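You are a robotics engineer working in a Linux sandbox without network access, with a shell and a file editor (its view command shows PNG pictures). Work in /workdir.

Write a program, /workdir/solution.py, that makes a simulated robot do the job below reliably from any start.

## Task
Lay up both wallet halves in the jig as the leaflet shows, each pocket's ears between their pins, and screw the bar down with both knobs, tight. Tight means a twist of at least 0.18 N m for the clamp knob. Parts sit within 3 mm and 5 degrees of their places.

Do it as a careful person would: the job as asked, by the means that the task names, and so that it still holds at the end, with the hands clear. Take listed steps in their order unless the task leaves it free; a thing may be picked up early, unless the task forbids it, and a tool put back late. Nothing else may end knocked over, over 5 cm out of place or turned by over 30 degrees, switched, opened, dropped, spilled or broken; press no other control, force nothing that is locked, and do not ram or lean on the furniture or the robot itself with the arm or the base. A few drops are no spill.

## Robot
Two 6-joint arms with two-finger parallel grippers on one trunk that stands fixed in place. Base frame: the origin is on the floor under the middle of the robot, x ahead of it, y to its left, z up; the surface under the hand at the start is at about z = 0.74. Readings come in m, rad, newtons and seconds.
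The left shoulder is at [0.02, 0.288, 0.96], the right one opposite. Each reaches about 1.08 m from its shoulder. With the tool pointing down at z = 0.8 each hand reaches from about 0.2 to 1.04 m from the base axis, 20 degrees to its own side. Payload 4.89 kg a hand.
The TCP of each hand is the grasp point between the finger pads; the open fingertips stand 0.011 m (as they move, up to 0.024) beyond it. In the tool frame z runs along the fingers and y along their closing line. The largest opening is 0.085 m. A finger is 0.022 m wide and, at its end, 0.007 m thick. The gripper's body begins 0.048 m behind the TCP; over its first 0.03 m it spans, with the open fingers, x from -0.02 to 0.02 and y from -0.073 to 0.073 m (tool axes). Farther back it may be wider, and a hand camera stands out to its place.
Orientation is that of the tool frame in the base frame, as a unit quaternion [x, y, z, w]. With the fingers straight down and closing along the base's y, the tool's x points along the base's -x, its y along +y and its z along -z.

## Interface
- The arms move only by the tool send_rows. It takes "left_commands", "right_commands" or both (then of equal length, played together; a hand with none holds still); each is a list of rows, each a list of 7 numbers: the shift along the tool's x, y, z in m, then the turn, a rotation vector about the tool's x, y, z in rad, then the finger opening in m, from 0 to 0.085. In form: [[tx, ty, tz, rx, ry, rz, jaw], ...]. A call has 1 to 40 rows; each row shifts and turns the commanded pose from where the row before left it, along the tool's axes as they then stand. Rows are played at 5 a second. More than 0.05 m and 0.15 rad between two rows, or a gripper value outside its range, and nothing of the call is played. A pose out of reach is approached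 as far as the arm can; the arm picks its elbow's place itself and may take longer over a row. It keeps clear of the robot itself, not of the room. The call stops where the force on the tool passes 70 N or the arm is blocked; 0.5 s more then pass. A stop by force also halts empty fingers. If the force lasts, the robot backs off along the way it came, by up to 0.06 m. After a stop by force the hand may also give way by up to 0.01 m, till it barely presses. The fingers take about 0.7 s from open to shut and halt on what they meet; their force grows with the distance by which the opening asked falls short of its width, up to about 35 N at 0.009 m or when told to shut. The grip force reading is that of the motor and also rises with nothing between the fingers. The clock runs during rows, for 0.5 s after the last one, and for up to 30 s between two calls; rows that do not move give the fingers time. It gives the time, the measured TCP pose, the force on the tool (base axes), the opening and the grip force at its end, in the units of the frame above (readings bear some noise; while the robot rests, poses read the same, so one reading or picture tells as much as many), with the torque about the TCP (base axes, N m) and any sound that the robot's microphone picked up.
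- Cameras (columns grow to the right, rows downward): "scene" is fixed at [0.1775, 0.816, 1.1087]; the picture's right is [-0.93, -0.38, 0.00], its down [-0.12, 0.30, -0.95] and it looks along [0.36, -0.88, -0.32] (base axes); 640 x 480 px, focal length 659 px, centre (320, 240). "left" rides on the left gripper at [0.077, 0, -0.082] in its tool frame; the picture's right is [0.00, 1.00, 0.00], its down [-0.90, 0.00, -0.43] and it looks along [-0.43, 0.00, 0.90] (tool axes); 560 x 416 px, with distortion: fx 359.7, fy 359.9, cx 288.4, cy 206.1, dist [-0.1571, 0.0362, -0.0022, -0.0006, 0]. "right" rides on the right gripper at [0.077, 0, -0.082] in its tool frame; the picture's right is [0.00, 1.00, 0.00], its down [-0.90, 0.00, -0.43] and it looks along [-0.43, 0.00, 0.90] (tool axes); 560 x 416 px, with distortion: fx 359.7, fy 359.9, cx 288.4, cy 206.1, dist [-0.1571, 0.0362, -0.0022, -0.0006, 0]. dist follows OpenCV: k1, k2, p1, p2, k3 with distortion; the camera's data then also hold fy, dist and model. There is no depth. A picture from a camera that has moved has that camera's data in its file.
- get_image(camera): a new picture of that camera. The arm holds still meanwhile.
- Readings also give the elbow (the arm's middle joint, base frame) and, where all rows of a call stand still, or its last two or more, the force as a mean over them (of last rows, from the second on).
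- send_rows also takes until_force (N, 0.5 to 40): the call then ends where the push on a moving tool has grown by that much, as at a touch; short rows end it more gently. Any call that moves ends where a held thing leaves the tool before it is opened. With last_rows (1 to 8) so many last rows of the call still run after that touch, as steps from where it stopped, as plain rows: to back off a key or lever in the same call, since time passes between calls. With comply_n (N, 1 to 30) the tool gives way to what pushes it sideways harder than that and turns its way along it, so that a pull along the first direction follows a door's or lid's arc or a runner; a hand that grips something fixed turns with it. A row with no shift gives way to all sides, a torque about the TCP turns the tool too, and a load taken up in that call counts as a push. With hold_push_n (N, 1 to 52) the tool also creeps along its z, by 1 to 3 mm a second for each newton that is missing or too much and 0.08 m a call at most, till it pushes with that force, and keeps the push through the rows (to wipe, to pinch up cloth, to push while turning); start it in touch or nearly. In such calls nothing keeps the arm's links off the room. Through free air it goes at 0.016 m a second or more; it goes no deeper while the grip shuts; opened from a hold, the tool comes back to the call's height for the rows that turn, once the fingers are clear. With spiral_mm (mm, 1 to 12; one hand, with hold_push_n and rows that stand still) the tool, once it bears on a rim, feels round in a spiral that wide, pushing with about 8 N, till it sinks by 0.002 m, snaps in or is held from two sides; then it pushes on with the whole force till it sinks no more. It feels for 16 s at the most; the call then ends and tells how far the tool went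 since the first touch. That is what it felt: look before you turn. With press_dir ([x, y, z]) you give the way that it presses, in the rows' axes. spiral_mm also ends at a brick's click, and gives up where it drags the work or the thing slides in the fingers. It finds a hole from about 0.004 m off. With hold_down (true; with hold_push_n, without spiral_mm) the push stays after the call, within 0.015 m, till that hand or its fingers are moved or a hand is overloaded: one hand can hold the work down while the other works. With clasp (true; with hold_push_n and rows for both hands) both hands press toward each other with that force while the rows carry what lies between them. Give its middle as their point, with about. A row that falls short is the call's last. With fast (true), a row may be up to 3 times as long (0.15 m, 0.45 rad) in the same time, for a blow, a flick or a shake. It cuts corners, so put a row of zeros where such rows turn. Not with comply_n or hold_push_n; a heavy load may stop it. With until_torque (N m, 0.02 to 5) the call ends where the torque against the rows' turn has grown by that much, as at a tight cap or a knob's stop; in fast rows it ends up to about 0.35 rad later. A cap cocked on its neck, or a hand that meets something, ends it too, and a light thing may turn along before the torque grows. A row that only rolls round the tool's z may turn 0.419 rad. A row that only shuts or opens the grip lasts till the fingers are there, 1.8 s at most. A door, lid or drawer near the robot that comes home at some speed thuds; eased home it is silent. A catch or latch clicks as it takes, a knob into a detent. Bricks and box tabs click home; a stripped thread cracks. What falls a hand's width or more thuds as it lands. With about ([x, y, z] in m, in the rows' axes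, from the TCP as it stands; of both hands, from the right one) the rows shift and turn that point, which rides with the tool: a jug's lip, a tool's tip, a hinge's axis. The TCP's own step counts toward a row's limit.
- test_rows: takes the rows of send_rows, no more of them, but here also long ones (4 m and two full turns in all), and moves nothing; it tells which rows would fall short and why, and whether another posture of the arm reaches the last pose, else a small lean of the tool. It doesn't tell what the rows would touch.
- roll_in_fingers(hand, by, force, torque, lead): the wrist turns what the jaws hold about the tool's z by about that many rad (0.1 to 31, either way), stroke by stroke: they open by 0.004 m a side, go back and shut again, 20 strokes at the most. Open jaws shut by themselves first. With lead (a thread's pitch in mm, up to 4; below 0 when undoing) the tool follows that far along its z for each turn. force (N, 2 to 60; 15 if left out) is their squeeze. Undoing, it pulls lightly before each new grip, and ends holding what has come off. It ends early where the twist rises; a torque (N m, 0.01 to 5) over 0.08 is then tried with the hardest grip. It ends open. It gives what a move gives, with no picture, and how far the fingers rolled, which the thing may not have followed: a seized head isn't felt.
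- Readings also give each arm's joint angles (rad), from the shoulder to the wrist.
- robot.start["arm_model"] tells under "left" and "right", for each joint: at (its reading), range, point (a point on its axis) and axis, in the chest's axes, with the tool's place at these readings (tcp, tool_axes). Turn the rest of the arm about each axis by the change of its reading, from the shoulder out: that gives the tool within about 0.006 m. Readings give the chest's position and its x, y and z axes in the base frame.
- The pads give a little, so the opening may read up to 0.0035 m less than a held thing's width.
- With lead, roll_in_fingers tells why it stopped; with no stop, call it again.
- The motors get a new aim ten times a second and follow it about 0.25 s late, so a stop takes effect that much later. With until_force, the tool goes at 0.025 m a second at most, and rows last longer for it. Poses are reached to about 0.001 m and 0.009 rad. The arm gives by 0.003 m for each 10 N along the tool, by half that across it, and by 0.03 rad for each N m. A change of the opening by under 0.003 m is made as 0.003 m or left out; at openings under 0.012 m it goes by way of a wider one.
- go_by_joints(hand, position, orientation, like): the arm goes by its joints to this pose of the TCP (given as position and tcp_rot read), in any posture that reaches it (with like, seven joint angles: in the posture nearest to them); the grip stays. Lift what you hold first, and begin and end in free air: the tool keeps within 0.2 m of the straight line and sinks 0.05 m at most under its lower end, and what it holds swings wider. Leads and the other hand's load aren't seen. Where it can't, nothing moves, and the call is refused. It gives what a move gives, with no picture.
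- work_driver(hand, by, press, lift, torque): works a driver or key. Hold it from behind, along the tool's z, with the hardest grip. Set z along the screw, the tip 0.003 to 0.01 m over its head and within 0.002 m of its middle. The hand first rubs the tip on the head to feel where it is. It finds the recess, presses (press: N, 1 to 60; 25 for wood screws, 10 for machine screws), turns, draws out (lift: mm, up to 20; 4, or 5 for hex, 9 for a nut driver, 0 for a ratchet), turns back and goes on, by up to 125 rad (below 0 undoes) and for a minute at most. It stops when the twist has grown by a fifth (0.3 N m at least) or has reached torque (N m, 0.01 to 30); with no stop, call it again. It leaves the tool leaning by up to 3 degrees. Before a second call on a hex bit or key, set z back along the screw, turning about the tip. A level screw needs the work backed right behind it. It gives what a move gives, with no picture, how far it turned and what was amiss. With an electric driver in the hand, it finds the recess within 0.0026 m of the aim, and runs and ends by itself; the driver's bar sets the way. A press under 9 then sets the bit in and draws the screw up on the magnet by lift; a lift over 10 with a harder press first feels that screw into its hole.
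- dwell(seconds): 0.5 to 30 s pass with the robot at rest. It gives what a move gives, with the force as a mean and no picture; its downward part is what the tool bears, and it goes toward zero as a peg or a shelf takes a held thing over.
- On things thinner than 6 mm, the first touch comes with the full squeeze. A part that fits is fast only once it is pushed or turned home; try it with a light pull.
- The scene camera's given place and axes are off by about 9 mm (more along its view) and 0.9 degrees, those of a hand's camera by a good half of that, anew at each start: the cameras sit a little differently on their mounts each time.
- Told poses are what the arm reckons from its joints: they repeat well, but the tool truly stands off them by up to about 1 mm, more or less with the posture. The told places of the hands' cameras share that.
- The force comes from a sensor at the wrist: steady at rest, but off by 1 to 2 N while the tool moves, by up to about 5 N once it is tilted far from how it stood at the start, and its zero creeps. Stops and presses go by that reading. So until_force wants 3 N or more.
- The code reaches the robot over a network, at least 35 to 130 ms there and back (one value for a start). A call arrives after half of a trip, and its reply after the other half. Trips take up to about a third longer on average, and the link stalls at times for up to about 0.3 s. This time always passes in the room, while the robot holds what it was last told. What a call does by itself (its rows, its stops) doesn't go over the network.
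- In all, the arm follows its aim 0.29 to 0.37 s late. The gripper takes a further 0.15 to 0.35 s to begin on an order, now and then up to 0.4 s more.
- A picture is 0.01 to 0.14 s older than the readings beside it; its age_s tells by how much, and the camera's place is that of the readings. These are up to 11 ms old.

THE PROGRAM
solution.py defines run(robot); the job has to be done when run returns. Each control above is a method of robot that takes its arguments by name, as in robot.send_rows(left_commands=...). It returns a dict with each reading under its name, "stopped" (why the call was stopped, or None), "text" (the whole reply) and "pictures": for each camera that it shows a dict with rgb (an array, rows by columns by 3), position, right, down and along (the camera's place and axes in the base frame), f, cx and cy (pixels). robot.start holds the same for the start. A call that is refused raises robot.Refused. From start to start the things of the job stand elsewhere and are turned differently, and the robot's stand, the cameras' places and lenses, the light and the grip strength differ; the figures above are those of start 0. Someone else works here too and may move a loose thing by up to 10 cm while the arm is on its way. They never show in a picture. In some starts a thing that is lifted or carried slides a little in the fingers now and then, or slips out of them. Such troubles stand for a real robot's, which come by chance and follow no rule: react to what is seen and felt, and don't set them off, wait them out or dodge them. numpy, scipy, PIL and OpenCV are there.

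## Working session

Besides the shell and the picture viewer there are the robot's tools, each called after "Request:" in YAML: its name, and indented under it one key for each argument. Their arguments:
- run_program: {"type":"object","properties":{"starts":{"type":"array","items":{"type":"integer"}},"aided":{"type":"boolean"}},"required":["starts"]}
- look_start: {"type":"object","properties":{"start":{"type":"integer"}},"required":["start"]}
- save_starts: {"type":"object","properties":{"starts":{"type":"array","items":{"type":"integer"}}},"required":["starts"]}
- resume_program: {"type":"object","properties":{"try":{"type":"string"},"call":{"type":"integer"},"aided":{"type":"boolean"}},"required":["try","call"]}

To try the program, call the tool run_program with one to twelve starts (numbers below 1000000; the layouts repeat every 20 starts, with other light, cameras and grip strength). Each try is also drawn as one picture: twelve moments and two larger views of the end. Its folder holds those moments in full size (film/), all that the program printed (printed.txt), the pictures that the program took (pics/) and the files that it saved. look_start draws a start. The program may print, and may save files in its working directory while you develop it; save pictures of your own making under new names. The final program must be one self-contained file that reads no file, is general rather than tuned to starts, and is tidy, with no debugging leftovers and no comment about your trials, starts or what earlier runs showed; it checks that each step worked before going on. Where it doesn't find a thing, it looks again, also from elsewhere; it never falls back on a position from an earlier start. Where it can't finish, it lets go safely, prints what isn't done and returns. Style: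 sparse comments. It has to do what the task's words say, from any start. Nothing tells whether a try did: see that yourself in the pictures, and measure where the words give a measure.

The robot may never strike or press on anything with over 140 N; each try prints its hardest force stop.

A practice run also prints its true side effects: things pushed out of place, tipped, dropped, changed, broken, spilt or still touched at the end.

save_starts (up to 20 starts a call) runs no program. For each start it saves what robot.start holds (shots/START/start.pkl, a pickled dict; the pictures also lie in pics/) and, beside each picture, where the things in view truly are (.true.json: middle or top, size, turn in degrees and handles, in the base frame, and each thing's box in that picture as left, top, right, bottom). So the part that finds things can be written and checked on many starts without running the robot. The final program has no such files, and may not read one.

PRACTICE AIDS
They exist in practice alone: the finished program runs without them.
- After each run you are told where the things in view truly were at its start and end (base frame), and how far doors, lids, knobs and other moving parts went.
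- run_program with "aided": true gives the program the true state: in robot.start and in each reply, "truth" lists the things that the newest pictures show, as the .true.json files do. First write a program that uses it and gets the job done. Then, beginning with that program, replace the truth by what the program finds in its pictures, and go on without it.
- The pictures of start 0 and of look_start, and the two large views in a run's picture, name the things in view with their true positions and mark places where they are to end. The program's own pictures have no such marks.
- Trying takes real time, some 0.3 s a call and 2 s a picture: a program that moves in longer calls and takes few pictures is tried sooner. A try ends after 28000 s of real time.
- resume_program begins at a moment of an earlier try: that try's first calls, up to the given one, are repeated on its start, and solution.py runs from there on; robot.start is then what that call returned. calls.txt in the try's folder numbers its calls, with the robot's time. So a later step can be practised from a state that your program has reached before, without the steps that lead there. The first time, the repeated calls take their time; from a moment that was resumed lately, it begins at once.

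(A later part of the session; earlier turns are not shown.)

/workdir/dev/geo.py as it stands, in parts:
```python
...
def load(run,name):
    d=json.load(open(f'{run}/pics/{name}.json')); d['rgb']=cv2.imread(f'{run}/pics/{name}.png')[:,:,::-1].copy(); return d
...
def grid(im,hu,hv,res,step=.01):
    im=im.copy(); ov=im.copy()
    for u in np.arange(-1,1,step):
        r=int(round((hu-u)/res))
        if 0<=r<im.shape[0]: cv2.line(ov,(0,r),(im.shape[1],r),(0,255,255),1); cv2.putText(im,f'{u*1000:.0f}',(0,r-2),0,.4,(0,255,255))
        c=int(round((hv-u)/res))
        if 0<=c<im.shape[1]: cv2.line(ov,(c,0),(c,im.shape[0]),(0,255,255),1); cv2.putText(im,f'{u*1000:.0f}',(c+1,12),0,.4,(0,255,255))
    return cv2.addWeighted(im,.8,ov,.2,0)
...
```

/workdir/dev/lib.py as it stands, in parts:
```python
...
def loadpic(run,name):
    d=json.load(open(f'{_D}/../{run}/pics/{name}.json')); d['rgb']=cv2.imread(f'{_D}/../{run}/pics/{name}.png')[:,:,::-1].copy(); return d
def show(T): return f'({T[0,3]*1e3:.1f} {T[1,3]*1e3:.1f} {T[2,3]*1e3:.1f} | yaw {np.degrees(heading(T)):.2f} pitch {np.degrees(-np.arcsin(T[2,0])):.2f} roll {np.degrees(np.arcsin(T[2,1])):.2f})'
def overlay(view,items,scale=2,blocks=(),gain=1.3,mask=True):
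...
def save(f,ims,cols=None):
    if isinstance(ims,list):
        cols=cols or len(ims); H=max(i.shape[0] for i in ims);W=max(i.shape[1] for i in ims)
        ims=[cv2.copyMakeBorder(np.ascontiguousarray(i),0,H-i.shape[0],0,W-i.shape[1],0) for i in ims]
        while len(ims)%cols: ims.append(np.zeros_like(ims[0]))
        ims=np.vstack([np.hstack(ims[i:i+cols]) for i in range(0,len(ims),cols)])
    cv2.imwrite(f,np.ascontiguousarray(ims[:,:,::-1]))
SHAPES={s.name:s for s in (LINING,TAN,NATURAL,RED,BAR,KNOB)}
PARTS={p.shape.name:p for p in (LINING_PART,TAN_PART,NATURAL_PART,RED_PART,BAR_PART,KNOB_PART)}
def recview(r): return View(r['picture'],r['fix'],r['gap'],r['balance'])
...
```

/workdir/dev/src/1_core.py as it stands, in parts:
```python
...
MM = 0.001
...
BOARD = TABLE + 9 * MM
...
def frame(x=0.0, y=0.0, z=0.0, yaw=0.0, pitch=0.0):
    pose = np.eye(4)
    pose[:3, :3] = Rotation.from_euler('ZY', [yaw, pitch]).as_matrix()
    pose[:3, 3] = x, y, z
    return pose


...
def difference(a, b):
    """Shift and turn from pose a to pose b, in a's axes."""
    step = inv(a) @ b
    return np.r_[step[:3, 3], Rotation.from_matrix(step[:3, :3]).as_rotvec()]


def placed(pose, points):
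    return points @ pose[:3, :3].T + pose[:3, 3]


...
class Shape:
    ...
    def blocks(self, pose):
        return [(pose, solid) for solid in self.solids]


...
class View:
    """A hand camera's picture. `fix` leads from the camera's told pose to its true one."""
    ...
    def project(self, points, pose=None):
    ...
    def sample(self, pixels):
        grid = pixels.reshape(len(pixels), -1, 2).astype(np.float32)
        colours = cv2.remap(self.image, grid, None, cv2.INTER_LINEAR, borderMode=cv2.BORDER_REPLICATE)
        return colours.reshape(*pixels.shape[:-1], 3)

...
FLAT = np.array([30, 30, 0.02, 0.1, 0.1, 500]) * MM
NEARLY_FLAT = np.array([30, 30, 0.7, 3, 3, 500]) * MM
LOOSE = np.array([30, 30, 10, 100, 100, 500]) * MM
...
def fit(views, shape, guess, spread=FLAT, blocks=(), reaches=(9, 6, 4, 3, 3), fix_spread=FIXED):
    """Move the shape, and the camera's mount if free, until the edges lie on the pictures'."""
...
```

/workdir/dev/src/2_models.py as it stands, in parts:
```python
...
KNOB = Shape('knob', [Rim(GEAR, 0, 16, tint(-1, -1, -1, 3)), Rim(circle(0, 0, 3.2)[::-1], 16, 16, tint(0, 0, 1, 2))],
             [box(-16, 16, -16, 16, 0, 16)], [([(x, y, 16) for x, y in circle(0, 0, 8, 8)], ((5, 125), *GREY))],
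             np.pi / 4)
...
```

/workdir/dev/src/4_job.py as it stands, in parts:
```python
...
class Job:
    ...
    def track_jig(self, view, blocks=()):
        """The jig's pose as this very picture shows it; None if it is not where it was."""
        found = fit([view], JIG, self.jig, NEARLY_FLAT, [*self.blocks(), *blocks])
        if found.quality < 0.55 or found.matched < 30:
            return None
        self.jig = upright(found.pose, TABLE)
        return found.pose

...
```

View /workdir/dev/m.png

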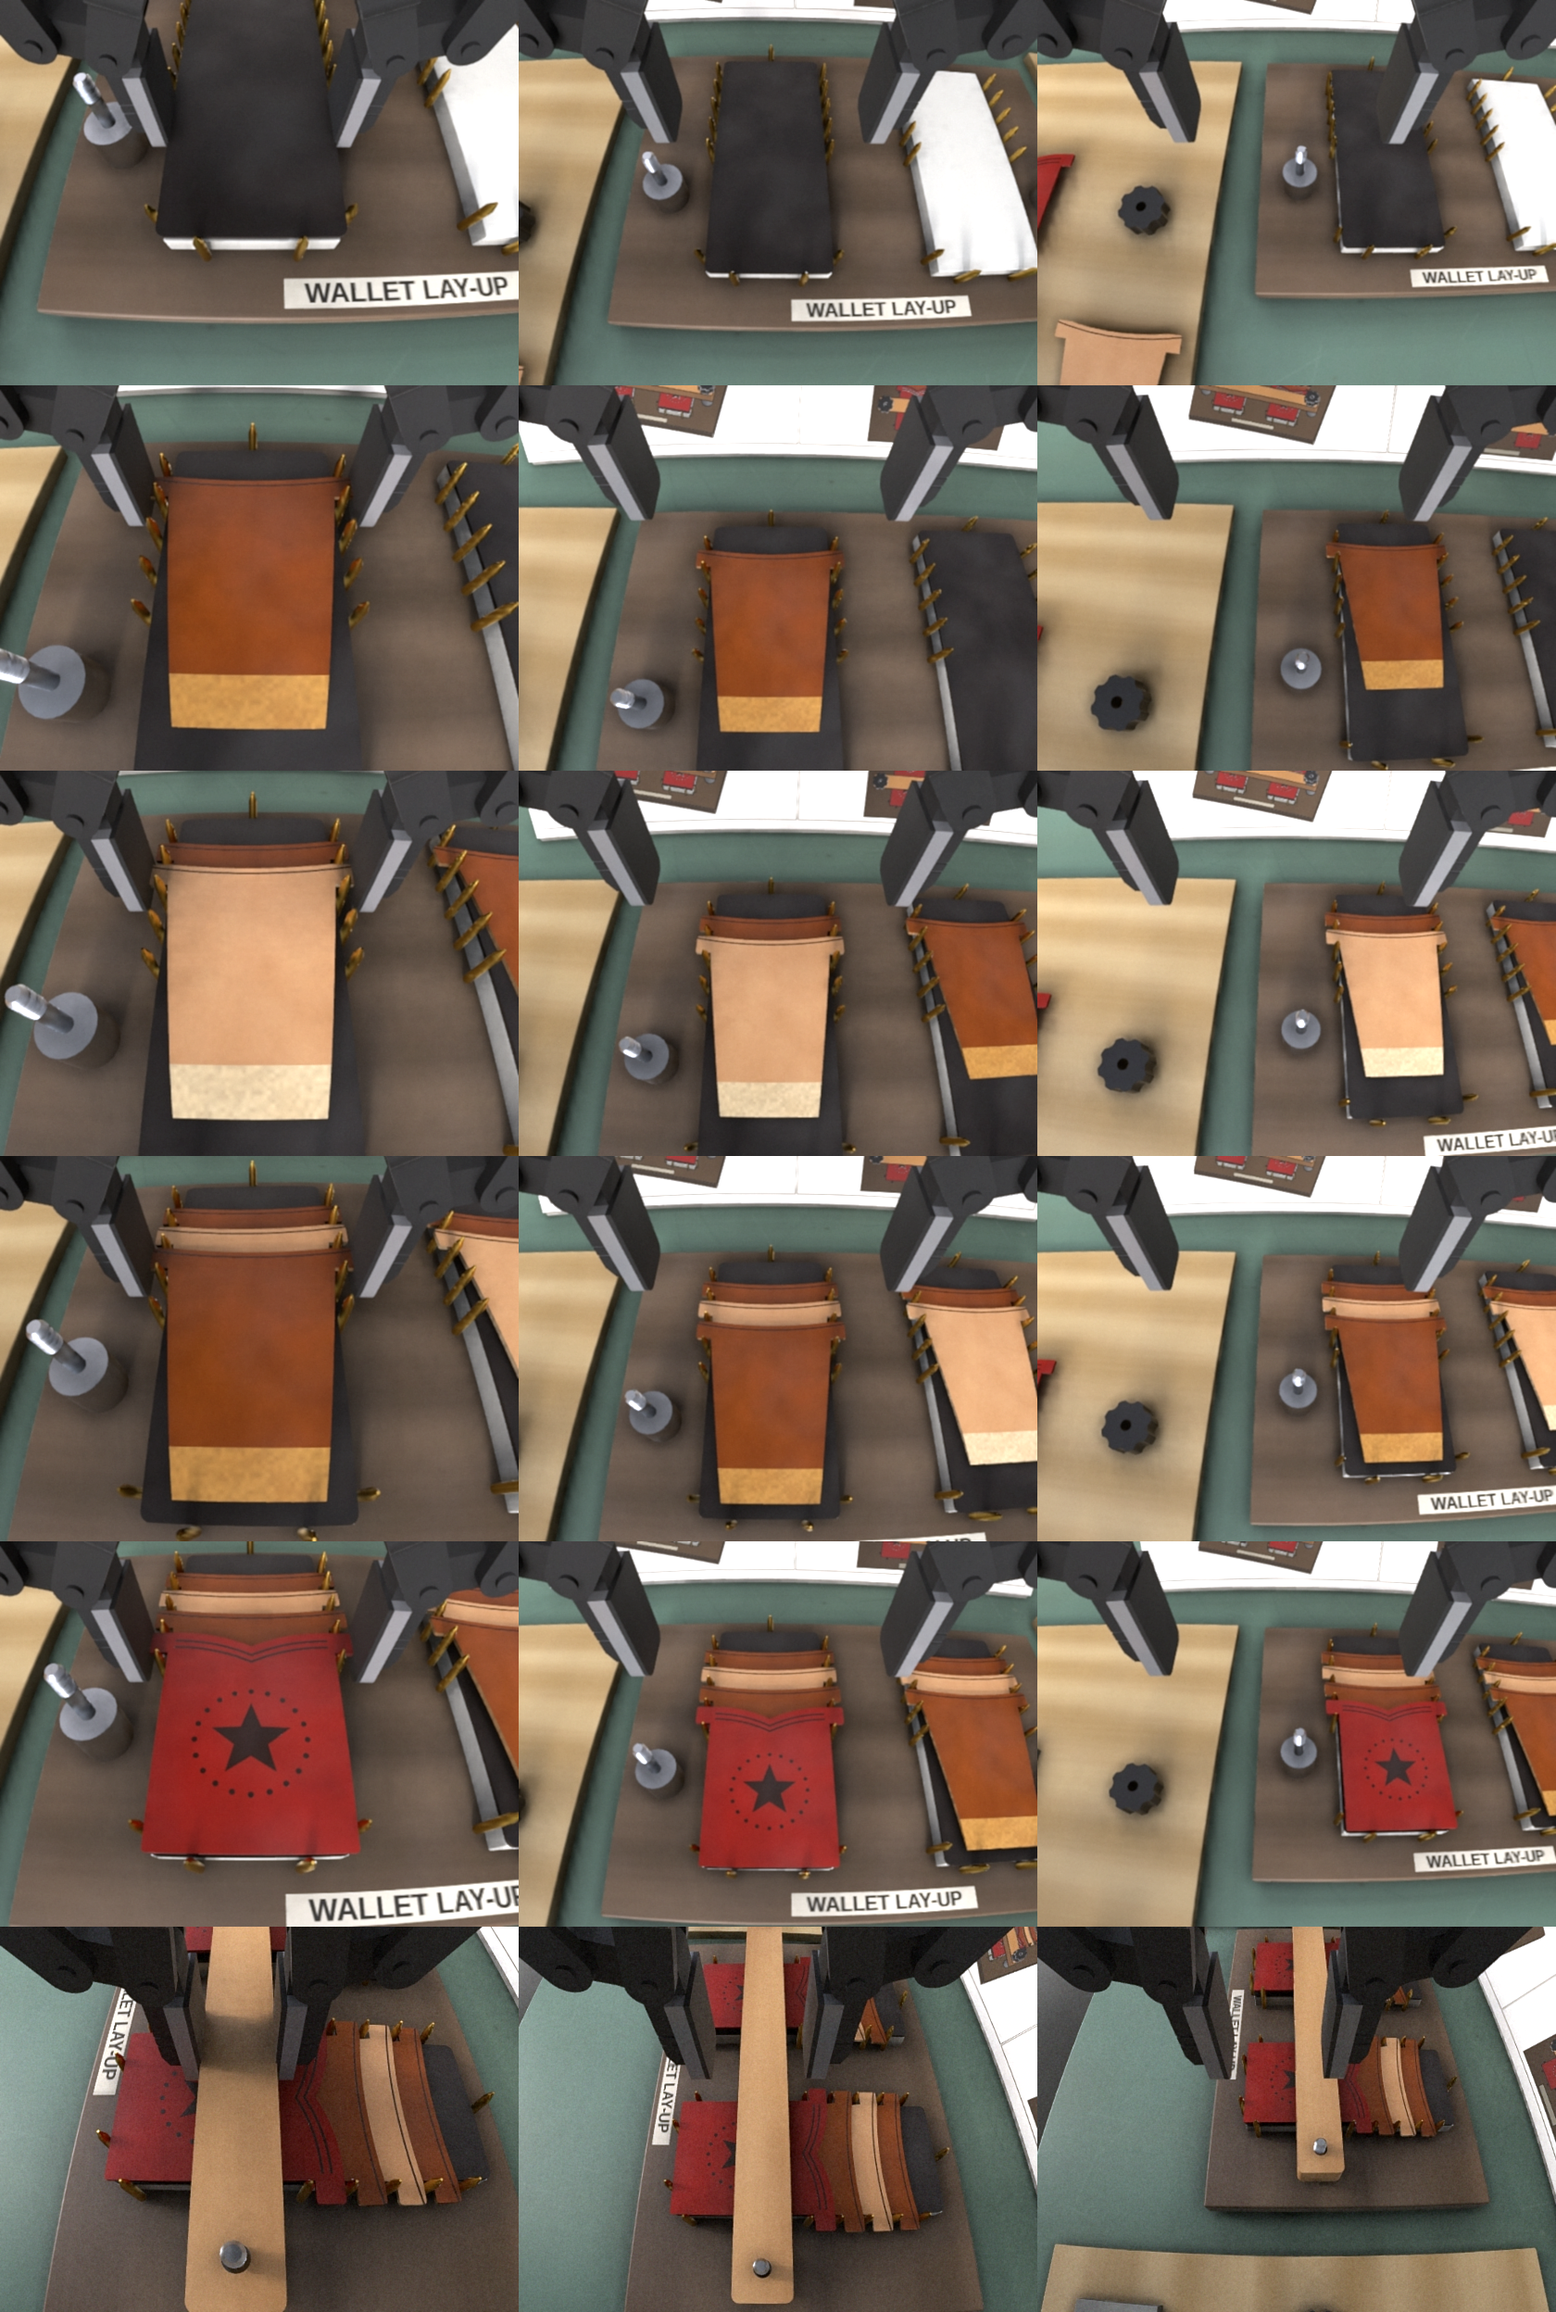

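```bash
cd /workdir/dev && cat > t7.py <<'E'
from lib import *
np.set_printoptions(suppress=True,precision=1,linewidth=200)
class J(Job):
    def __init__(s,r): s.jig=r['jig']; s.laid=[(SHAPES[n],p) for n,p in r['laid']]
for f in sys.argv[1:]:
  R=pickle.load(open(f'../runs/{f}/rec.pkl','rb'))
  for r in R:
    v=recview(r); j=J(r); part=PARTS[r['part']]; place=r['place']
    jig=j.track_jig(v,part.shape.blocks(j.jig@place))
    if jig is None: print('nojig'); jig=j.jig
    a=fit([v],part.shape,jig@place,NEARLY_FLAT,reaches=(4,3,3))
    b=fit([v],part.shape,jig@place,LOOSE)
    print(f"{r['arm']:5s} {r['part']:14s} {r['tag']:5s} flat q{a.quality:.2f}",difference(jig@place,a.pose)*1e3,f' loose q{b.quality:.2f}',difference(jig@place,b.pose)*1e3)
E
python t7.py 013_start32
cat > t6.py <<'E'
from lib import *
import matplotlib; matplotlib.use('Agg'); import matplotlib.pyplot as plt
R=[r for r in pickle.load(open('../runs/013_start32/rec.pkl','rb')) if r['part']=='lining']
fig,ax=plt.subplots(4,4,figsize=(16,12))
for k,r in enumerate([R[0],R[1],R[3],R[4]]):
    v=recview(r); P=r['jig']@r['place']
    for m,(x,s) in enumerate([(-40,1),(-40,-1),(-15,1),(-15,-1)]):
        d=np.arange(-6,8,.2)
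        pts=np.array([[(xx,s*(30+dd),1.6) for dd in d] for xx in np.arange(x-3,x+3.1,1)])*MM
        c=v.sample(v.project(placed(P,pts))).mean(0)
        for i,col in enumerate('rgb'): ax[k,m].plot(d,c[:,i],col)
        ax[k,m].grid()
plt.savefig('m.png',dpi=70)
E
python t6.py
```

```text
left  lining         held  flat q0.39 [ 1.2 -1.9  0.  -0.2 -0.1 -5.4]  loose q0.66 [ -0.6  -0.1   8.8   2.2 -45.4  -2.1]
left  lining         above flat q0.56 [ 0.4 -0.  -0.1 -0.1  0.1  1.2]  loose q0.69 [-1.5 -1.6  7.7  5.1 19.1  3.4]
left  lining         out   flat q0.77 [ 0.5 -0.5 -0.3  0.3 -0.4 -5. ]  loose q0.77 [ 0.7 -0.6 -0.6 -1.9 -4.3 -3.9]
right lining         held  flat q0.52 [ 1.1  1.6 -0.   0.2 -0.3  2. ]  loose q0.64 [ -0.3  -0.7   8.1 -60.2 -52.4 -16.8]
right lining         above flat q0.67 [ 0.1 -0.   0.  -0.  -0.1  2.6]  loose q0.72 [-1.6 -1.4  5.4 13.6 55.1 13.8]
right lining         out   flat q0.82 [0.  0.1 0.1 0.2 0.3 4.8]  loose q0.82 [-0.1 -0.   0.3  1.7  1.9  5.2]
left  tan pocket     held  flat q0.98 [-0.   0.1  0.1 -0.5  0.5  1.6]  loose q0.99 [-0.   0.1  0.1 -5.6  1.7  0.9]
left  tan pocket     above flat q0.99 [ 0.   0.1 -0.1 -0.   1.4  3.3]  loose q0.99 [-0.   0.1  0.2 -2.  13.8  3.3]
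left  tan pocket     out   flat q0.99 [-0.1  0.3  0.3 -0.5  0.8 -0.1]  loose q0.98 [-0.2  0.6  0.9 -0.3 14.4 -3.7]
right tan pocket     held  flat q0.98 [0.2 0.  0.4 0.1 0.8 0.3]  loose q0.96 [0.2 0.  0.5 0.2 2.7 0.4]
right tan pocket     above flat q0.98 [ 0.2 -0.2 -0.2 -0.   1.3  2.4]  loose q0.99 [ 0.2 -0.2 -0.  -5.1 11.8  2.8]
right tan pocket     out   flat q0.98 [-0.  -0.1 -0.1  0.4  0.9  3.5]  loose q0.97 [-0.1 -0.2  0.2  0.4  8.7  5.7]
left  natural pocket held  flat q0.99 [-0.2  0.2  0.  -0.1  0.5 -0.6]  loose q0.99 [-0.2  0.2  0.  -1.8  1.9 -0.7]
left  natural pocket above flat q1.00 [ 0.1  0.3  0.2 -0.1  1.3  1. ]  loose q1.00 [ 0.1  0.3  0.5 -3.6 14.5  1.1]
left  natural pocket out   flat q1.00 [ 0.1  0.3 -0.1 -0.2  0.5 -1. ]  loose q1.00 [ 0.1  0.3  0.  -1.5  4.7 -2.1]
right natural pocket held  flat q0.96 [ 0.3 -0.3 -0.1 -0.  -0.5 -5.2]  loose q0.96 [ 0.3 -0.3 -0.1  0.2 -1.6 -5.2]
right natural pocket above flat q1.00 [ 0.2 -0.5 -0.  -0.   1.1 -1.6]  loose q1.00 [ 0.2 -0.5  0.1  0.   9.8 -1.5]
right natural pocket out   flat q1.00 [ 0.3  0.  -0.5 -0.8 -0.  -0. ]  loose q0.99 [ 0.3  0.1 -0.7 -4.7 -2.4 -0.7]
left  tan pocket     held  flat q0.94 [-0.  -0.1  0.1  0.9  0.8  3.7]  loose q0.99 [-0.  -0.2  0.1 16.1  0.3  4.3]
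left  tan pocket     above flat q1.00 [ 0.2 -0.3 -0.1 -0.1  1.8  0.5]  loose q1.00 [ 0.2 -0.3  0.3 -3.4 18.7  0.4]
left  tan pocket     out   flat q0.99 [-0.3 -0.   0.2 -1.3  1.5 -0.6]  loose q0.99 [-0.3  0.2  0.8 -7.2 19.8 -5.7]
right tan pocket     held  flat q0.96 [-0.2 -0.7 -0.6  0.2  4.  -1.4]  loose q0.97 [-0.2 -0.7 -0.6  1.6 12.6 -1.1]
right tan pocket     above flat q1.00 [-0.1 -0.7 -0.2 -0.   1.3 -0.4]  loose q0.99 [-0.1 -0.7  0.  -2.7 12.7 -0.3]
right tan pocket     out   flat q0.99 [-0.5 -0.5 -0.1  0.7  1.1  0.9]  loose q0.97 [-0.5 -0.6  0.1  3.5 10.2  3.4]
left  red pocket     held  flat q0.81 [ 0.2 -0.2  0.3  0.  -0.4 -5.7]  loose q0.82 [ -0.4  -0.2   0.6   2.  -13.1  -3.5]
left  red pocket     above flat q0.94 [-0.2 -0.4  0.6 -0.  -1.1  3.7]  loose q0.94 [-0.2 -0.4  0.5 -0.1 -6.7  3.8]
left  red pocket     out   flat q0.88 [-1.4  0.9  2.4 -1.3 -0.5  1.5]  loose q0.92 [-1.8  1.3  3.7  4.7 11.  -0.7]
right red pocket     held  flat q0.97 [-0.3 -0.6  0.2  2.1  0.5  3.7]  loose q0.97 [-0.3 -0.7  0.2 11.1  0.9  4.6]
right red pocket     above flat q0.93 [-0.2 -0.5  0.2  0.6 -1.2  4.9]  loose q0.92 [-0.2 -0.6  0.1  5.4 -7.   5.1]
right red pocket     out   flat q0.93 [-1.3 -1.4  1.7  1.  -0.7  6.8]  loose q0.90 [-1.5 -1.7  2.3 -1.1  3.3  7.4]
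right clamp bar      held  flat q1.00 [-0.9 -0.2  1.3  0.1  1.4  3.7]  loose q0.99 [-0.8  0.2  1.8 28.7 -3.1  3.3]
right clamp bar      above flat q1.00 [-0.6 -0.2  1.4  0.1  0.8  4.2]  loose q1.00 [-0.5 -0.3  2.3 -0.8 -0.9  4.2]
right clamp bar      out   flat q0.94 [-0.8 -0.1  0.5  0.8  0.5  6. ]  loose q0.94 [-1.1  0.   2.4  6.3 -7.   5.7]Traceback (most recent call last):
  File "/workdir/dev/t6.py", line 2, in <module>
    import matplotlib; matplotlib.use('Agg'); import matplotlib.pyplot as plt
    ^^^^^^^^^^^^^^^^^
ModuleNotFoundError: No module named 'matplotlib'
```

View /workdir/dev/m.png

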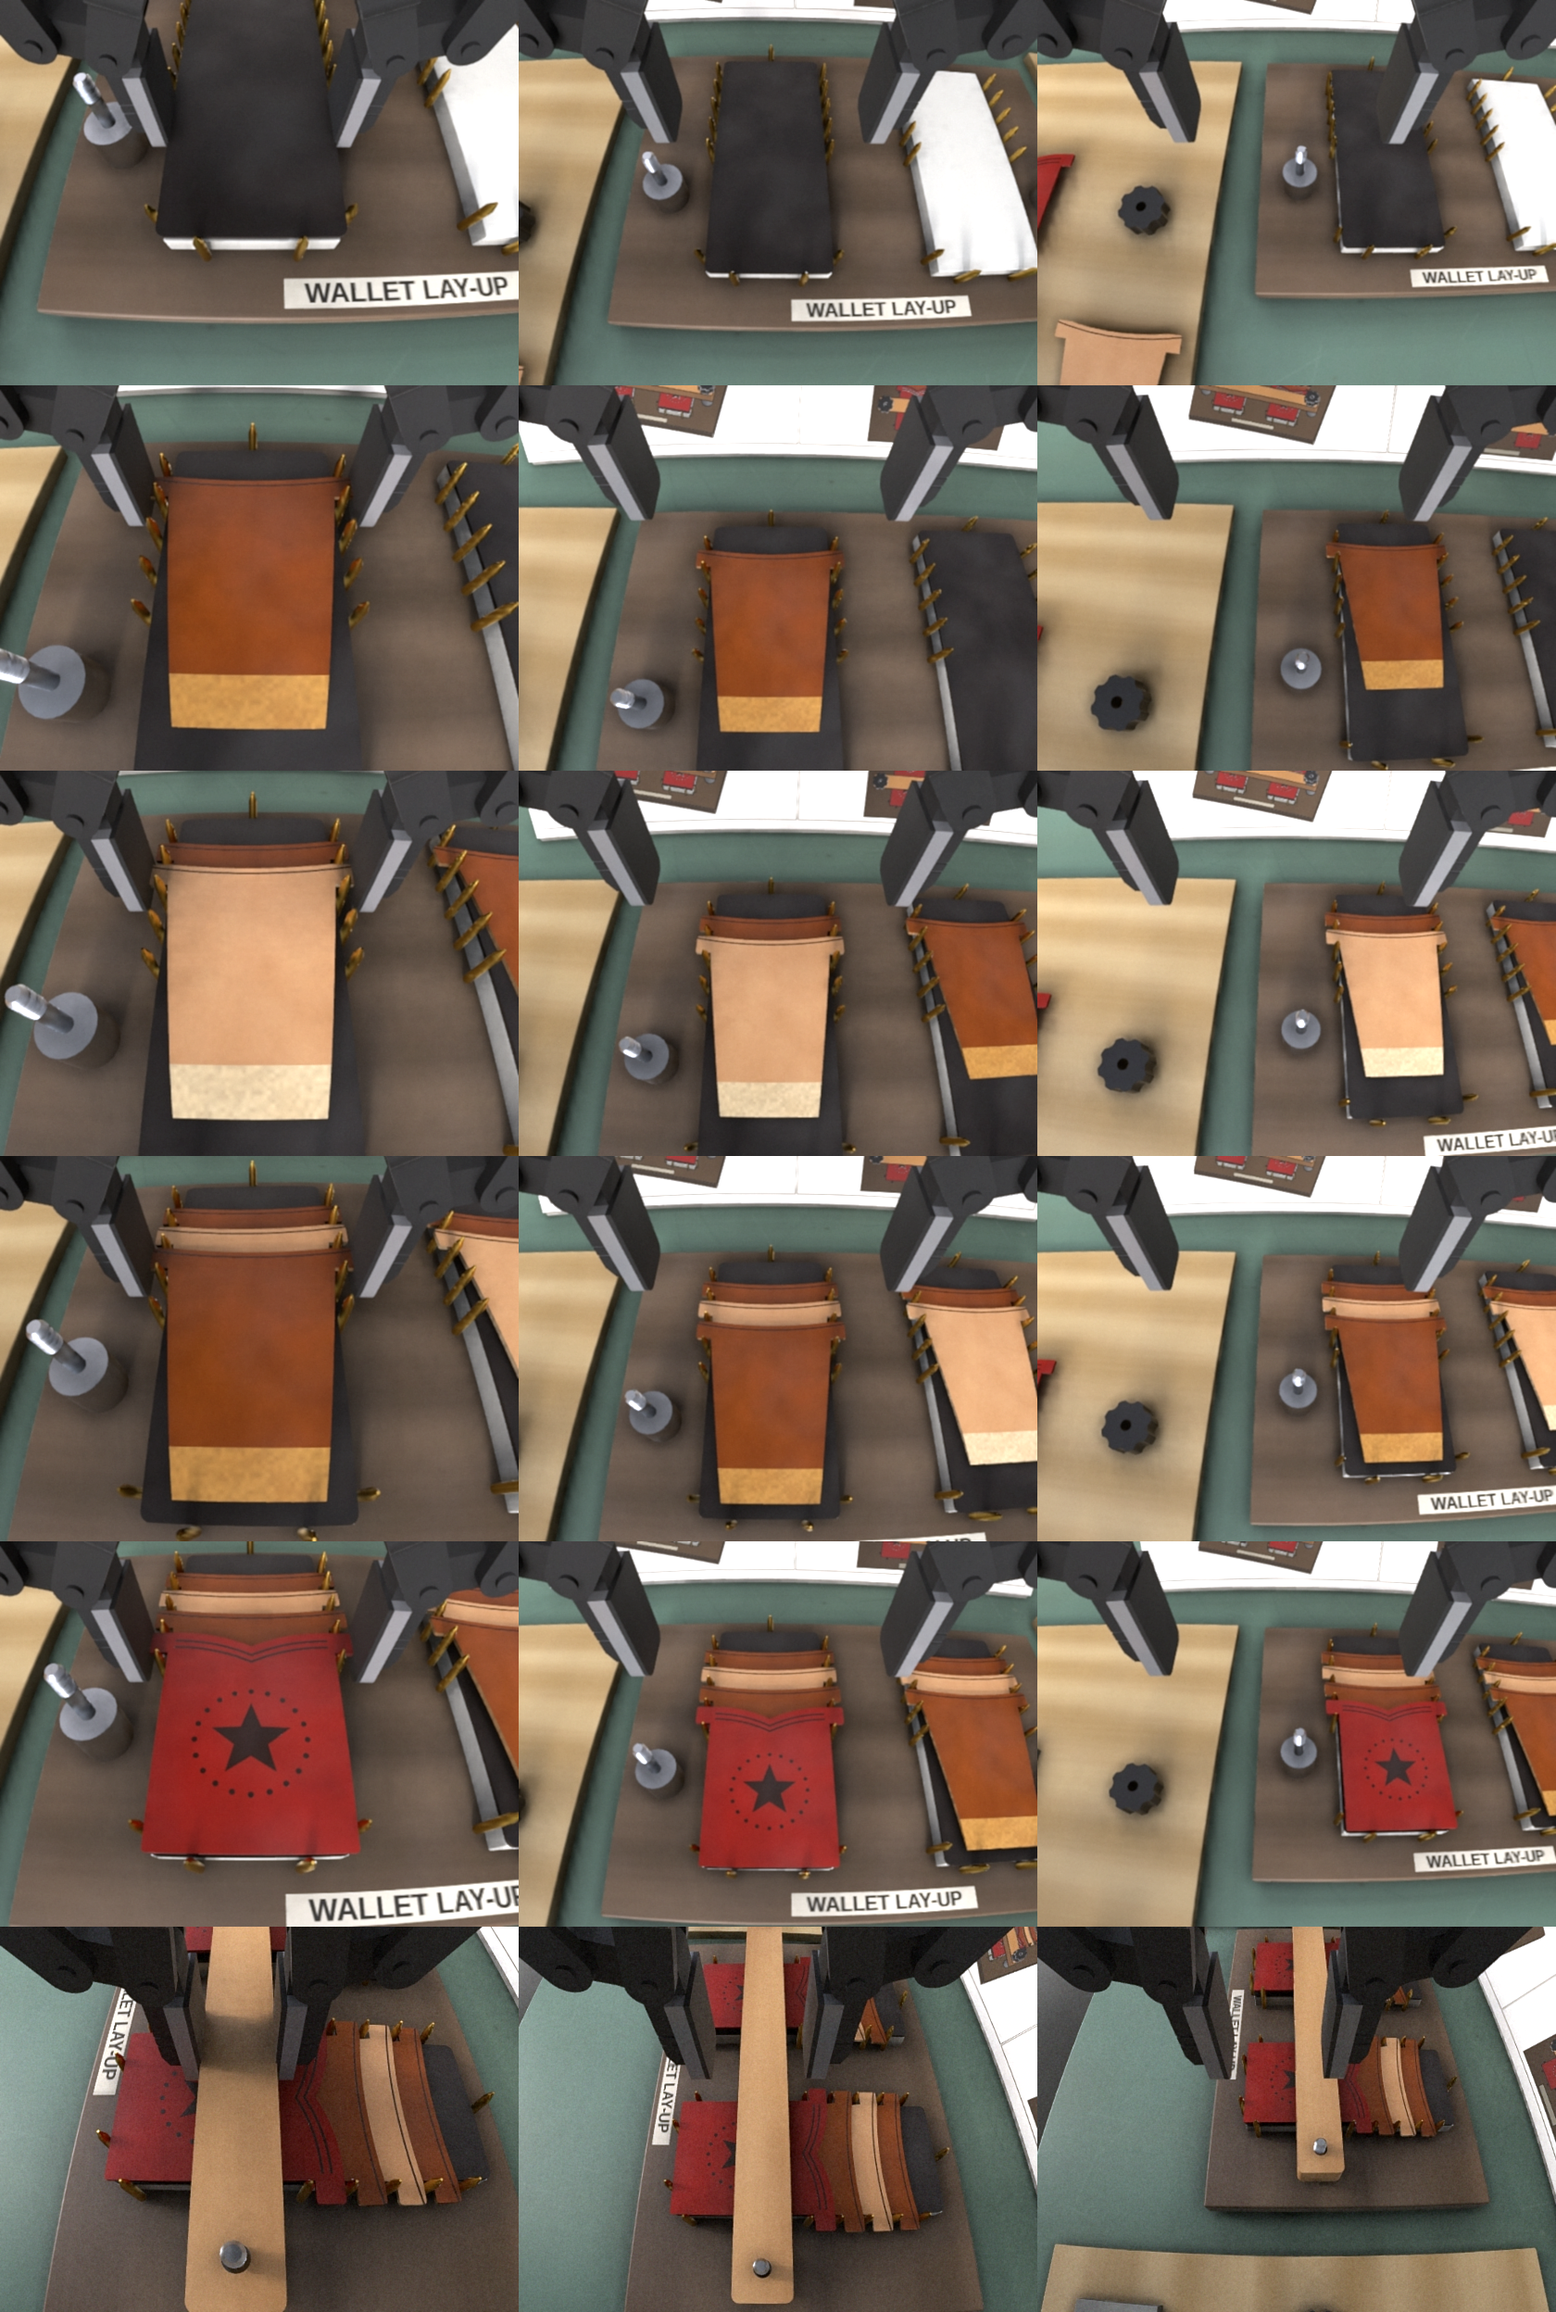

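```bash
cd /workdir/dev && cat > t6.py <<'E'
from lib import *
np.set_printoptions(suppress=True,precision=0,linewidth=200)
R=[r for r in pickle.load(open('../runs/013_start32/rec.pkl','rb')) if r['part']=='lining']
d=np.arange(-3,6.1,.5); print(d*10)
for k,r in enumerate([R[0],R[1],R[3],R[4]]):
    v=recview(r); P=r['jig']@r['place']
    for m,(x,s) in enumerate([(-45,1),(-45,-1)]):
        pts=np.array([[(xx,s*(30+dd),1.6) for dd in d] for xx in np.arange(x-3,x+3.1,1)])*MM
        c=v.sample(v.project(placed(P,pts))).mean(0)
        print(r['arm'],r['tag'],s,'G  ',c[:,1].round().astype(int),' R-B',(c[:,0]-c[:,2]).round().astype(int))
E
python t6.py
```

```text
[-30. -25. -20. -15. -10.  -5.   0.   5.  10.  15.  20.  25.  30.  35.  40.  45.  50.  55.  60.]
left held 1 G   [28 27 28 29 28 28 28 28 27 30 42 51 51 50 50 51 52 52 53]  R-B [ 3  3  3  3  3  3  3  3  3  6 11 15 16 16 16 15 16 16 15]
left held -1 G   [37 37 37 36 36 36 36 36 36 35 36 36 37 40 43 46 47 49 51]  R-B [ 3  3  3  3  3  3  3  3  4  5  6  8 10 10 12 13 14 15 15]
left above 1 G   [33 33 33 32 32 36 44 47 48 49 51 52 54 55 57 58 58 58 58]  R-B [ 2  2  2  3  5  8 12 14 16 16 17 17 18 18 18 18 18 18 18]
left above -1 G   [38 38 38 38 37 37 36 34 34 34 35 37 39 41 44 48 52 55 58]  R-B [ 2  3  2  2  3  3  5  7  9 10 10 10 10 11 12 14 15 16 18]
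right held 1 G   [34 34 32 34 34 35 35 32 32 30 47 68 68 69 69 70 72 72 72]  R-B [ 4  4  4  3  3  3  3  3  4  6 12 18 21 21 22 22 23 22 23]
right held -1 G   [36 37 37 38 38 37 36 35 35 27 28 30 31 31 35 39 40 43 43]  R-B [ 3  4  3  3  3  4  4  4  4  7  8  8  8  8  9 10 12 12 12]
right above 1 G   [31 31 30 30 29 30 39 52 55 56 57 58 58 60 63 62 65 66 66]  R-B [ 3  3  2  3  3  5 10 14 18 19 20 19 19 19 20 21 21 21 21]
right above -1 G   [34 34 35 34 33 32 27 23 23 24 26 27 28 32 36 37 39 41 43]  R-B [ 3  3  3  3  3  3  5  6  7  7  8  8  8  9  9 10 11 13 13]
```

```bash
cd /workdir/dev && ls ../runs/013_start32/pics/*.png | tail -14 | xargs -n1 basename | tr '\n' ' '; grep calibrated ../runs/013_start32/printed.txt; cat > t6.py <<'E'
from lib import *
R=pickle.load(open('../runs/013_start32/rec.pkl','rb')); r=R[0]
names=sorted(os.path.basename(f)[:-4] for f in glob.glob('../runs/013_start32/pics/*_left.png'))[-2:]
ims=[]
for n in names:
    v=View(loadpic('runs/013_start32',n),r['fix'],0.044,r['balance'])
    g=frame(.5848,.2265,BOARD,np.radians(-2.8))
    f=fit([v],KNOB,g,FLAT); print(show(f.pose),f.quality)
    f2=fit([v],KNOB,f.pose,LOOSE); print(show(f2.pose),f2.quality)
    c=v.project(placed(f.pose,np.array([0,0,.008]))); S=5
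    im=overlay(v,[(KNOB,f.pose)],S,gain=1.6); cx,cy=int((559-c[0])*S),int((415-c[1])*S)
    ims.append(im[max(0,cy-380):cy+380,cx-380:cx+380])
save('m.png',ims)
E
python t6.py
```

```text
581_right.png 584_left.png 586_left.png 589_left.png 592_left.png 595_left.png 598_left.png 602_left.png 605_left.png 608_left.png 611_left.png 614_left.png 617_left.png 620_left.png [13 31s] calibrated left [ 0.1 -0.2 -3.1 -4.3 -0.1 -4.8] (625.2 19.2 740.0|y0.06 p0.00 r0.00) q0.97 [0.95 0.98 1.08]   TRUE err [ 0.2 -0.8 -0. ] yaw -90.0 tilt 0
[27 66s] calibrated right [-4.1  1.3  8.3 -3.6  1.9  4.8] (623.5 20.1 740.0|y0.04 p0.00 r0.00) q0.95 [0.93 0.98 1.1 ]   TRUE err [-1.5  0.1 -0. ] yaw -90.0 tilt 0
(584.4 226.1 749.0 | yaw -2.68 pitch 0.00 roll -0.00) 0.6666666666666667
(588.6 226.0 744.2 | yaw -2.95 pitch -4.18 roll -0.08) 0.85
(584.3 226.5 749.0 | yaw -2.94 pitch 0.00 roll -0.00) 0.6666666666666666
(587.9 226.3 746.0 | yaw -2.85 pitch -1.97 roll -0.09) 0.5666666666666667
```

View /workdir/dev/m.png

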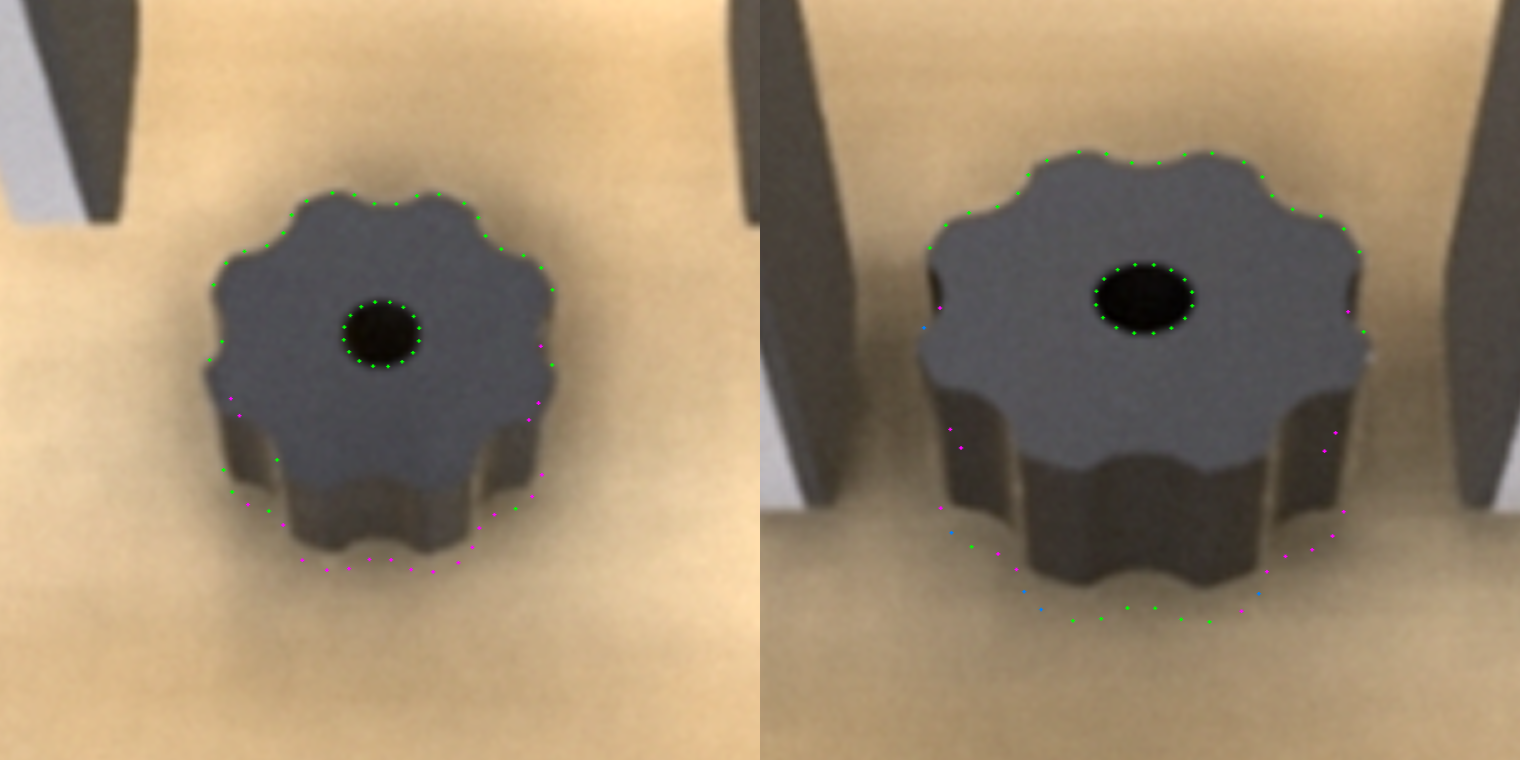

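```bash
cd /workdir/dev && cat > t6.py <<'E'
from lib import *
R=pickle.load(open('../runs/013_start32/rec.pkl','rb')); r=R[0]
for low in (3,3.5,4,4.5,5):
  KNOB.features[0].low=low*MM
  for n in ['584_left','617_left','620_left']:
    v=View(loadpic('runs/013_start32',n),r['fix'],0.044,r['balance'])
    g=frame(.5848,.2265,BOARD,np.radians(-2.8))
    f=fit([v],KNOB,g,FLAT); f2=fit([v],KNOB,f.pose,LOOSE); print(low,n,show(f.pose),round(f.quality,2),show(f2.pose),round(f2.quality,2))
E
python t6.py
```

```text
3 584_left (584.8 225.9 749.0 | yaw -2.81 pitch -0.00 roll 0.00) 0.95 (586.6 224.2 742.3 | yaw -2.41 pitch 1.45 roll 1.82) 0.93
3 617_left (584.5 226.1 749.0 | yaw -2.67 pitch -0.00 roll -0.00) 0.87 (585.7 226.2 747.4 | yaw -2.59 pitch -0.89 roll 0.35) 0.9
3 620_left (584.4 226.5 749.0 | yaw -3.27 pitch 0.00 roll -0.00) 0.6 (586.7 226.3 747.0 | yaw -2.71 pitch -1.12 roll -0.14) 0.85
3.5 584_left (584.7 225.9 749.0 | yaw -2.86 pitch 0.00 roll 0.00) 0.95 (586.1 224.7 743.6 | yaw -2.41 pitch 1.87 roll 2.07) 0.95
3.5 617_left (584.5 226.1 749.0 | yaw -2.77 pitch -0.00 roll -0.00) 0.87 (585.1 226.1 748.1 | yaw -2.70 pitch -0.36 roll 0.17) 0.88
3.5 620_left (584.4 226.5 749.0 | yaw -3.90 pitch 0.00 roll 0.00) 0.78 (585.7 226.4 747.9 | yaw -2.79 pitch -0.51 roll -0.16) 0.85
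4 584_left (584.6 226.0 749.0 | yaw -2.76 pitch 0.00 roll 0.00) 0.95 (585.5 225.2 745.0 | yaw -2.36 pitch 2.10 roll 2.19) 0.97
4 617_left (584.4 226.1 749.0 | yaw -2.81 pitch 0.00 roll -0.00) 0.87 (584.5 226.1 748.8 | yaw -2.80 pitch 0.13 roll 0.01) 0.87
4 620_left (584.3 226.5 749.0 | yaw -2.94 pitch 0.00 roll -0.00) 0.83 (584.6 226.5 748.7 | yaw -2.92 pitch 0.04 roll -0.12) 0.83
4.5 584_left (584.6 226.1 749.0 | yaw -2.69 pitch 0.00 roll 0.00) 0.95 (585.0 225.7 746.5 | yaw -2.35 pitch 2.26 roll 2.15) 0.97
4.5 617_left (584.3 226.1 749.0 | yaw -2.78 pitch 0.00 roll -0.00) 0.87 (583.9 226.1 749.5 | yaw -2.88 pitch 0.63 roll -0.12) 0.87
4.5 620_left (584.2 226.5 749.0 | yaw -2.84 pitch -0.00 roll -0.00) 0.82 (583.5 226.5 749.6 | yaw -2.95 pitch 0.56 roll -0.08) 0.82
5 584_left (584.5 226.1 749.0 | yaw -2.67 pitch 0.00 roll 0.00) 0.95 (584.5 226.1 747.9 | yaw -2.38 pitch 2.16 roll 1.92) 0.97
5 617_left (584.3 226.1 749.0 | yaw -2.67 pitch 0.00 roll -0.00) 0.87 (583.2 226.1 750.4 | yaw -2.91 pitch 1.17 roll -0.20) 0.85
5 620_left (584.3 226.5 749.0 | yaw -3.05 pitch 0.00 roll -0.00) 0.65 (582.3 226.6 750.7 | yaw -2.94 pitch 1.16 roll -0.09) 0.77
```

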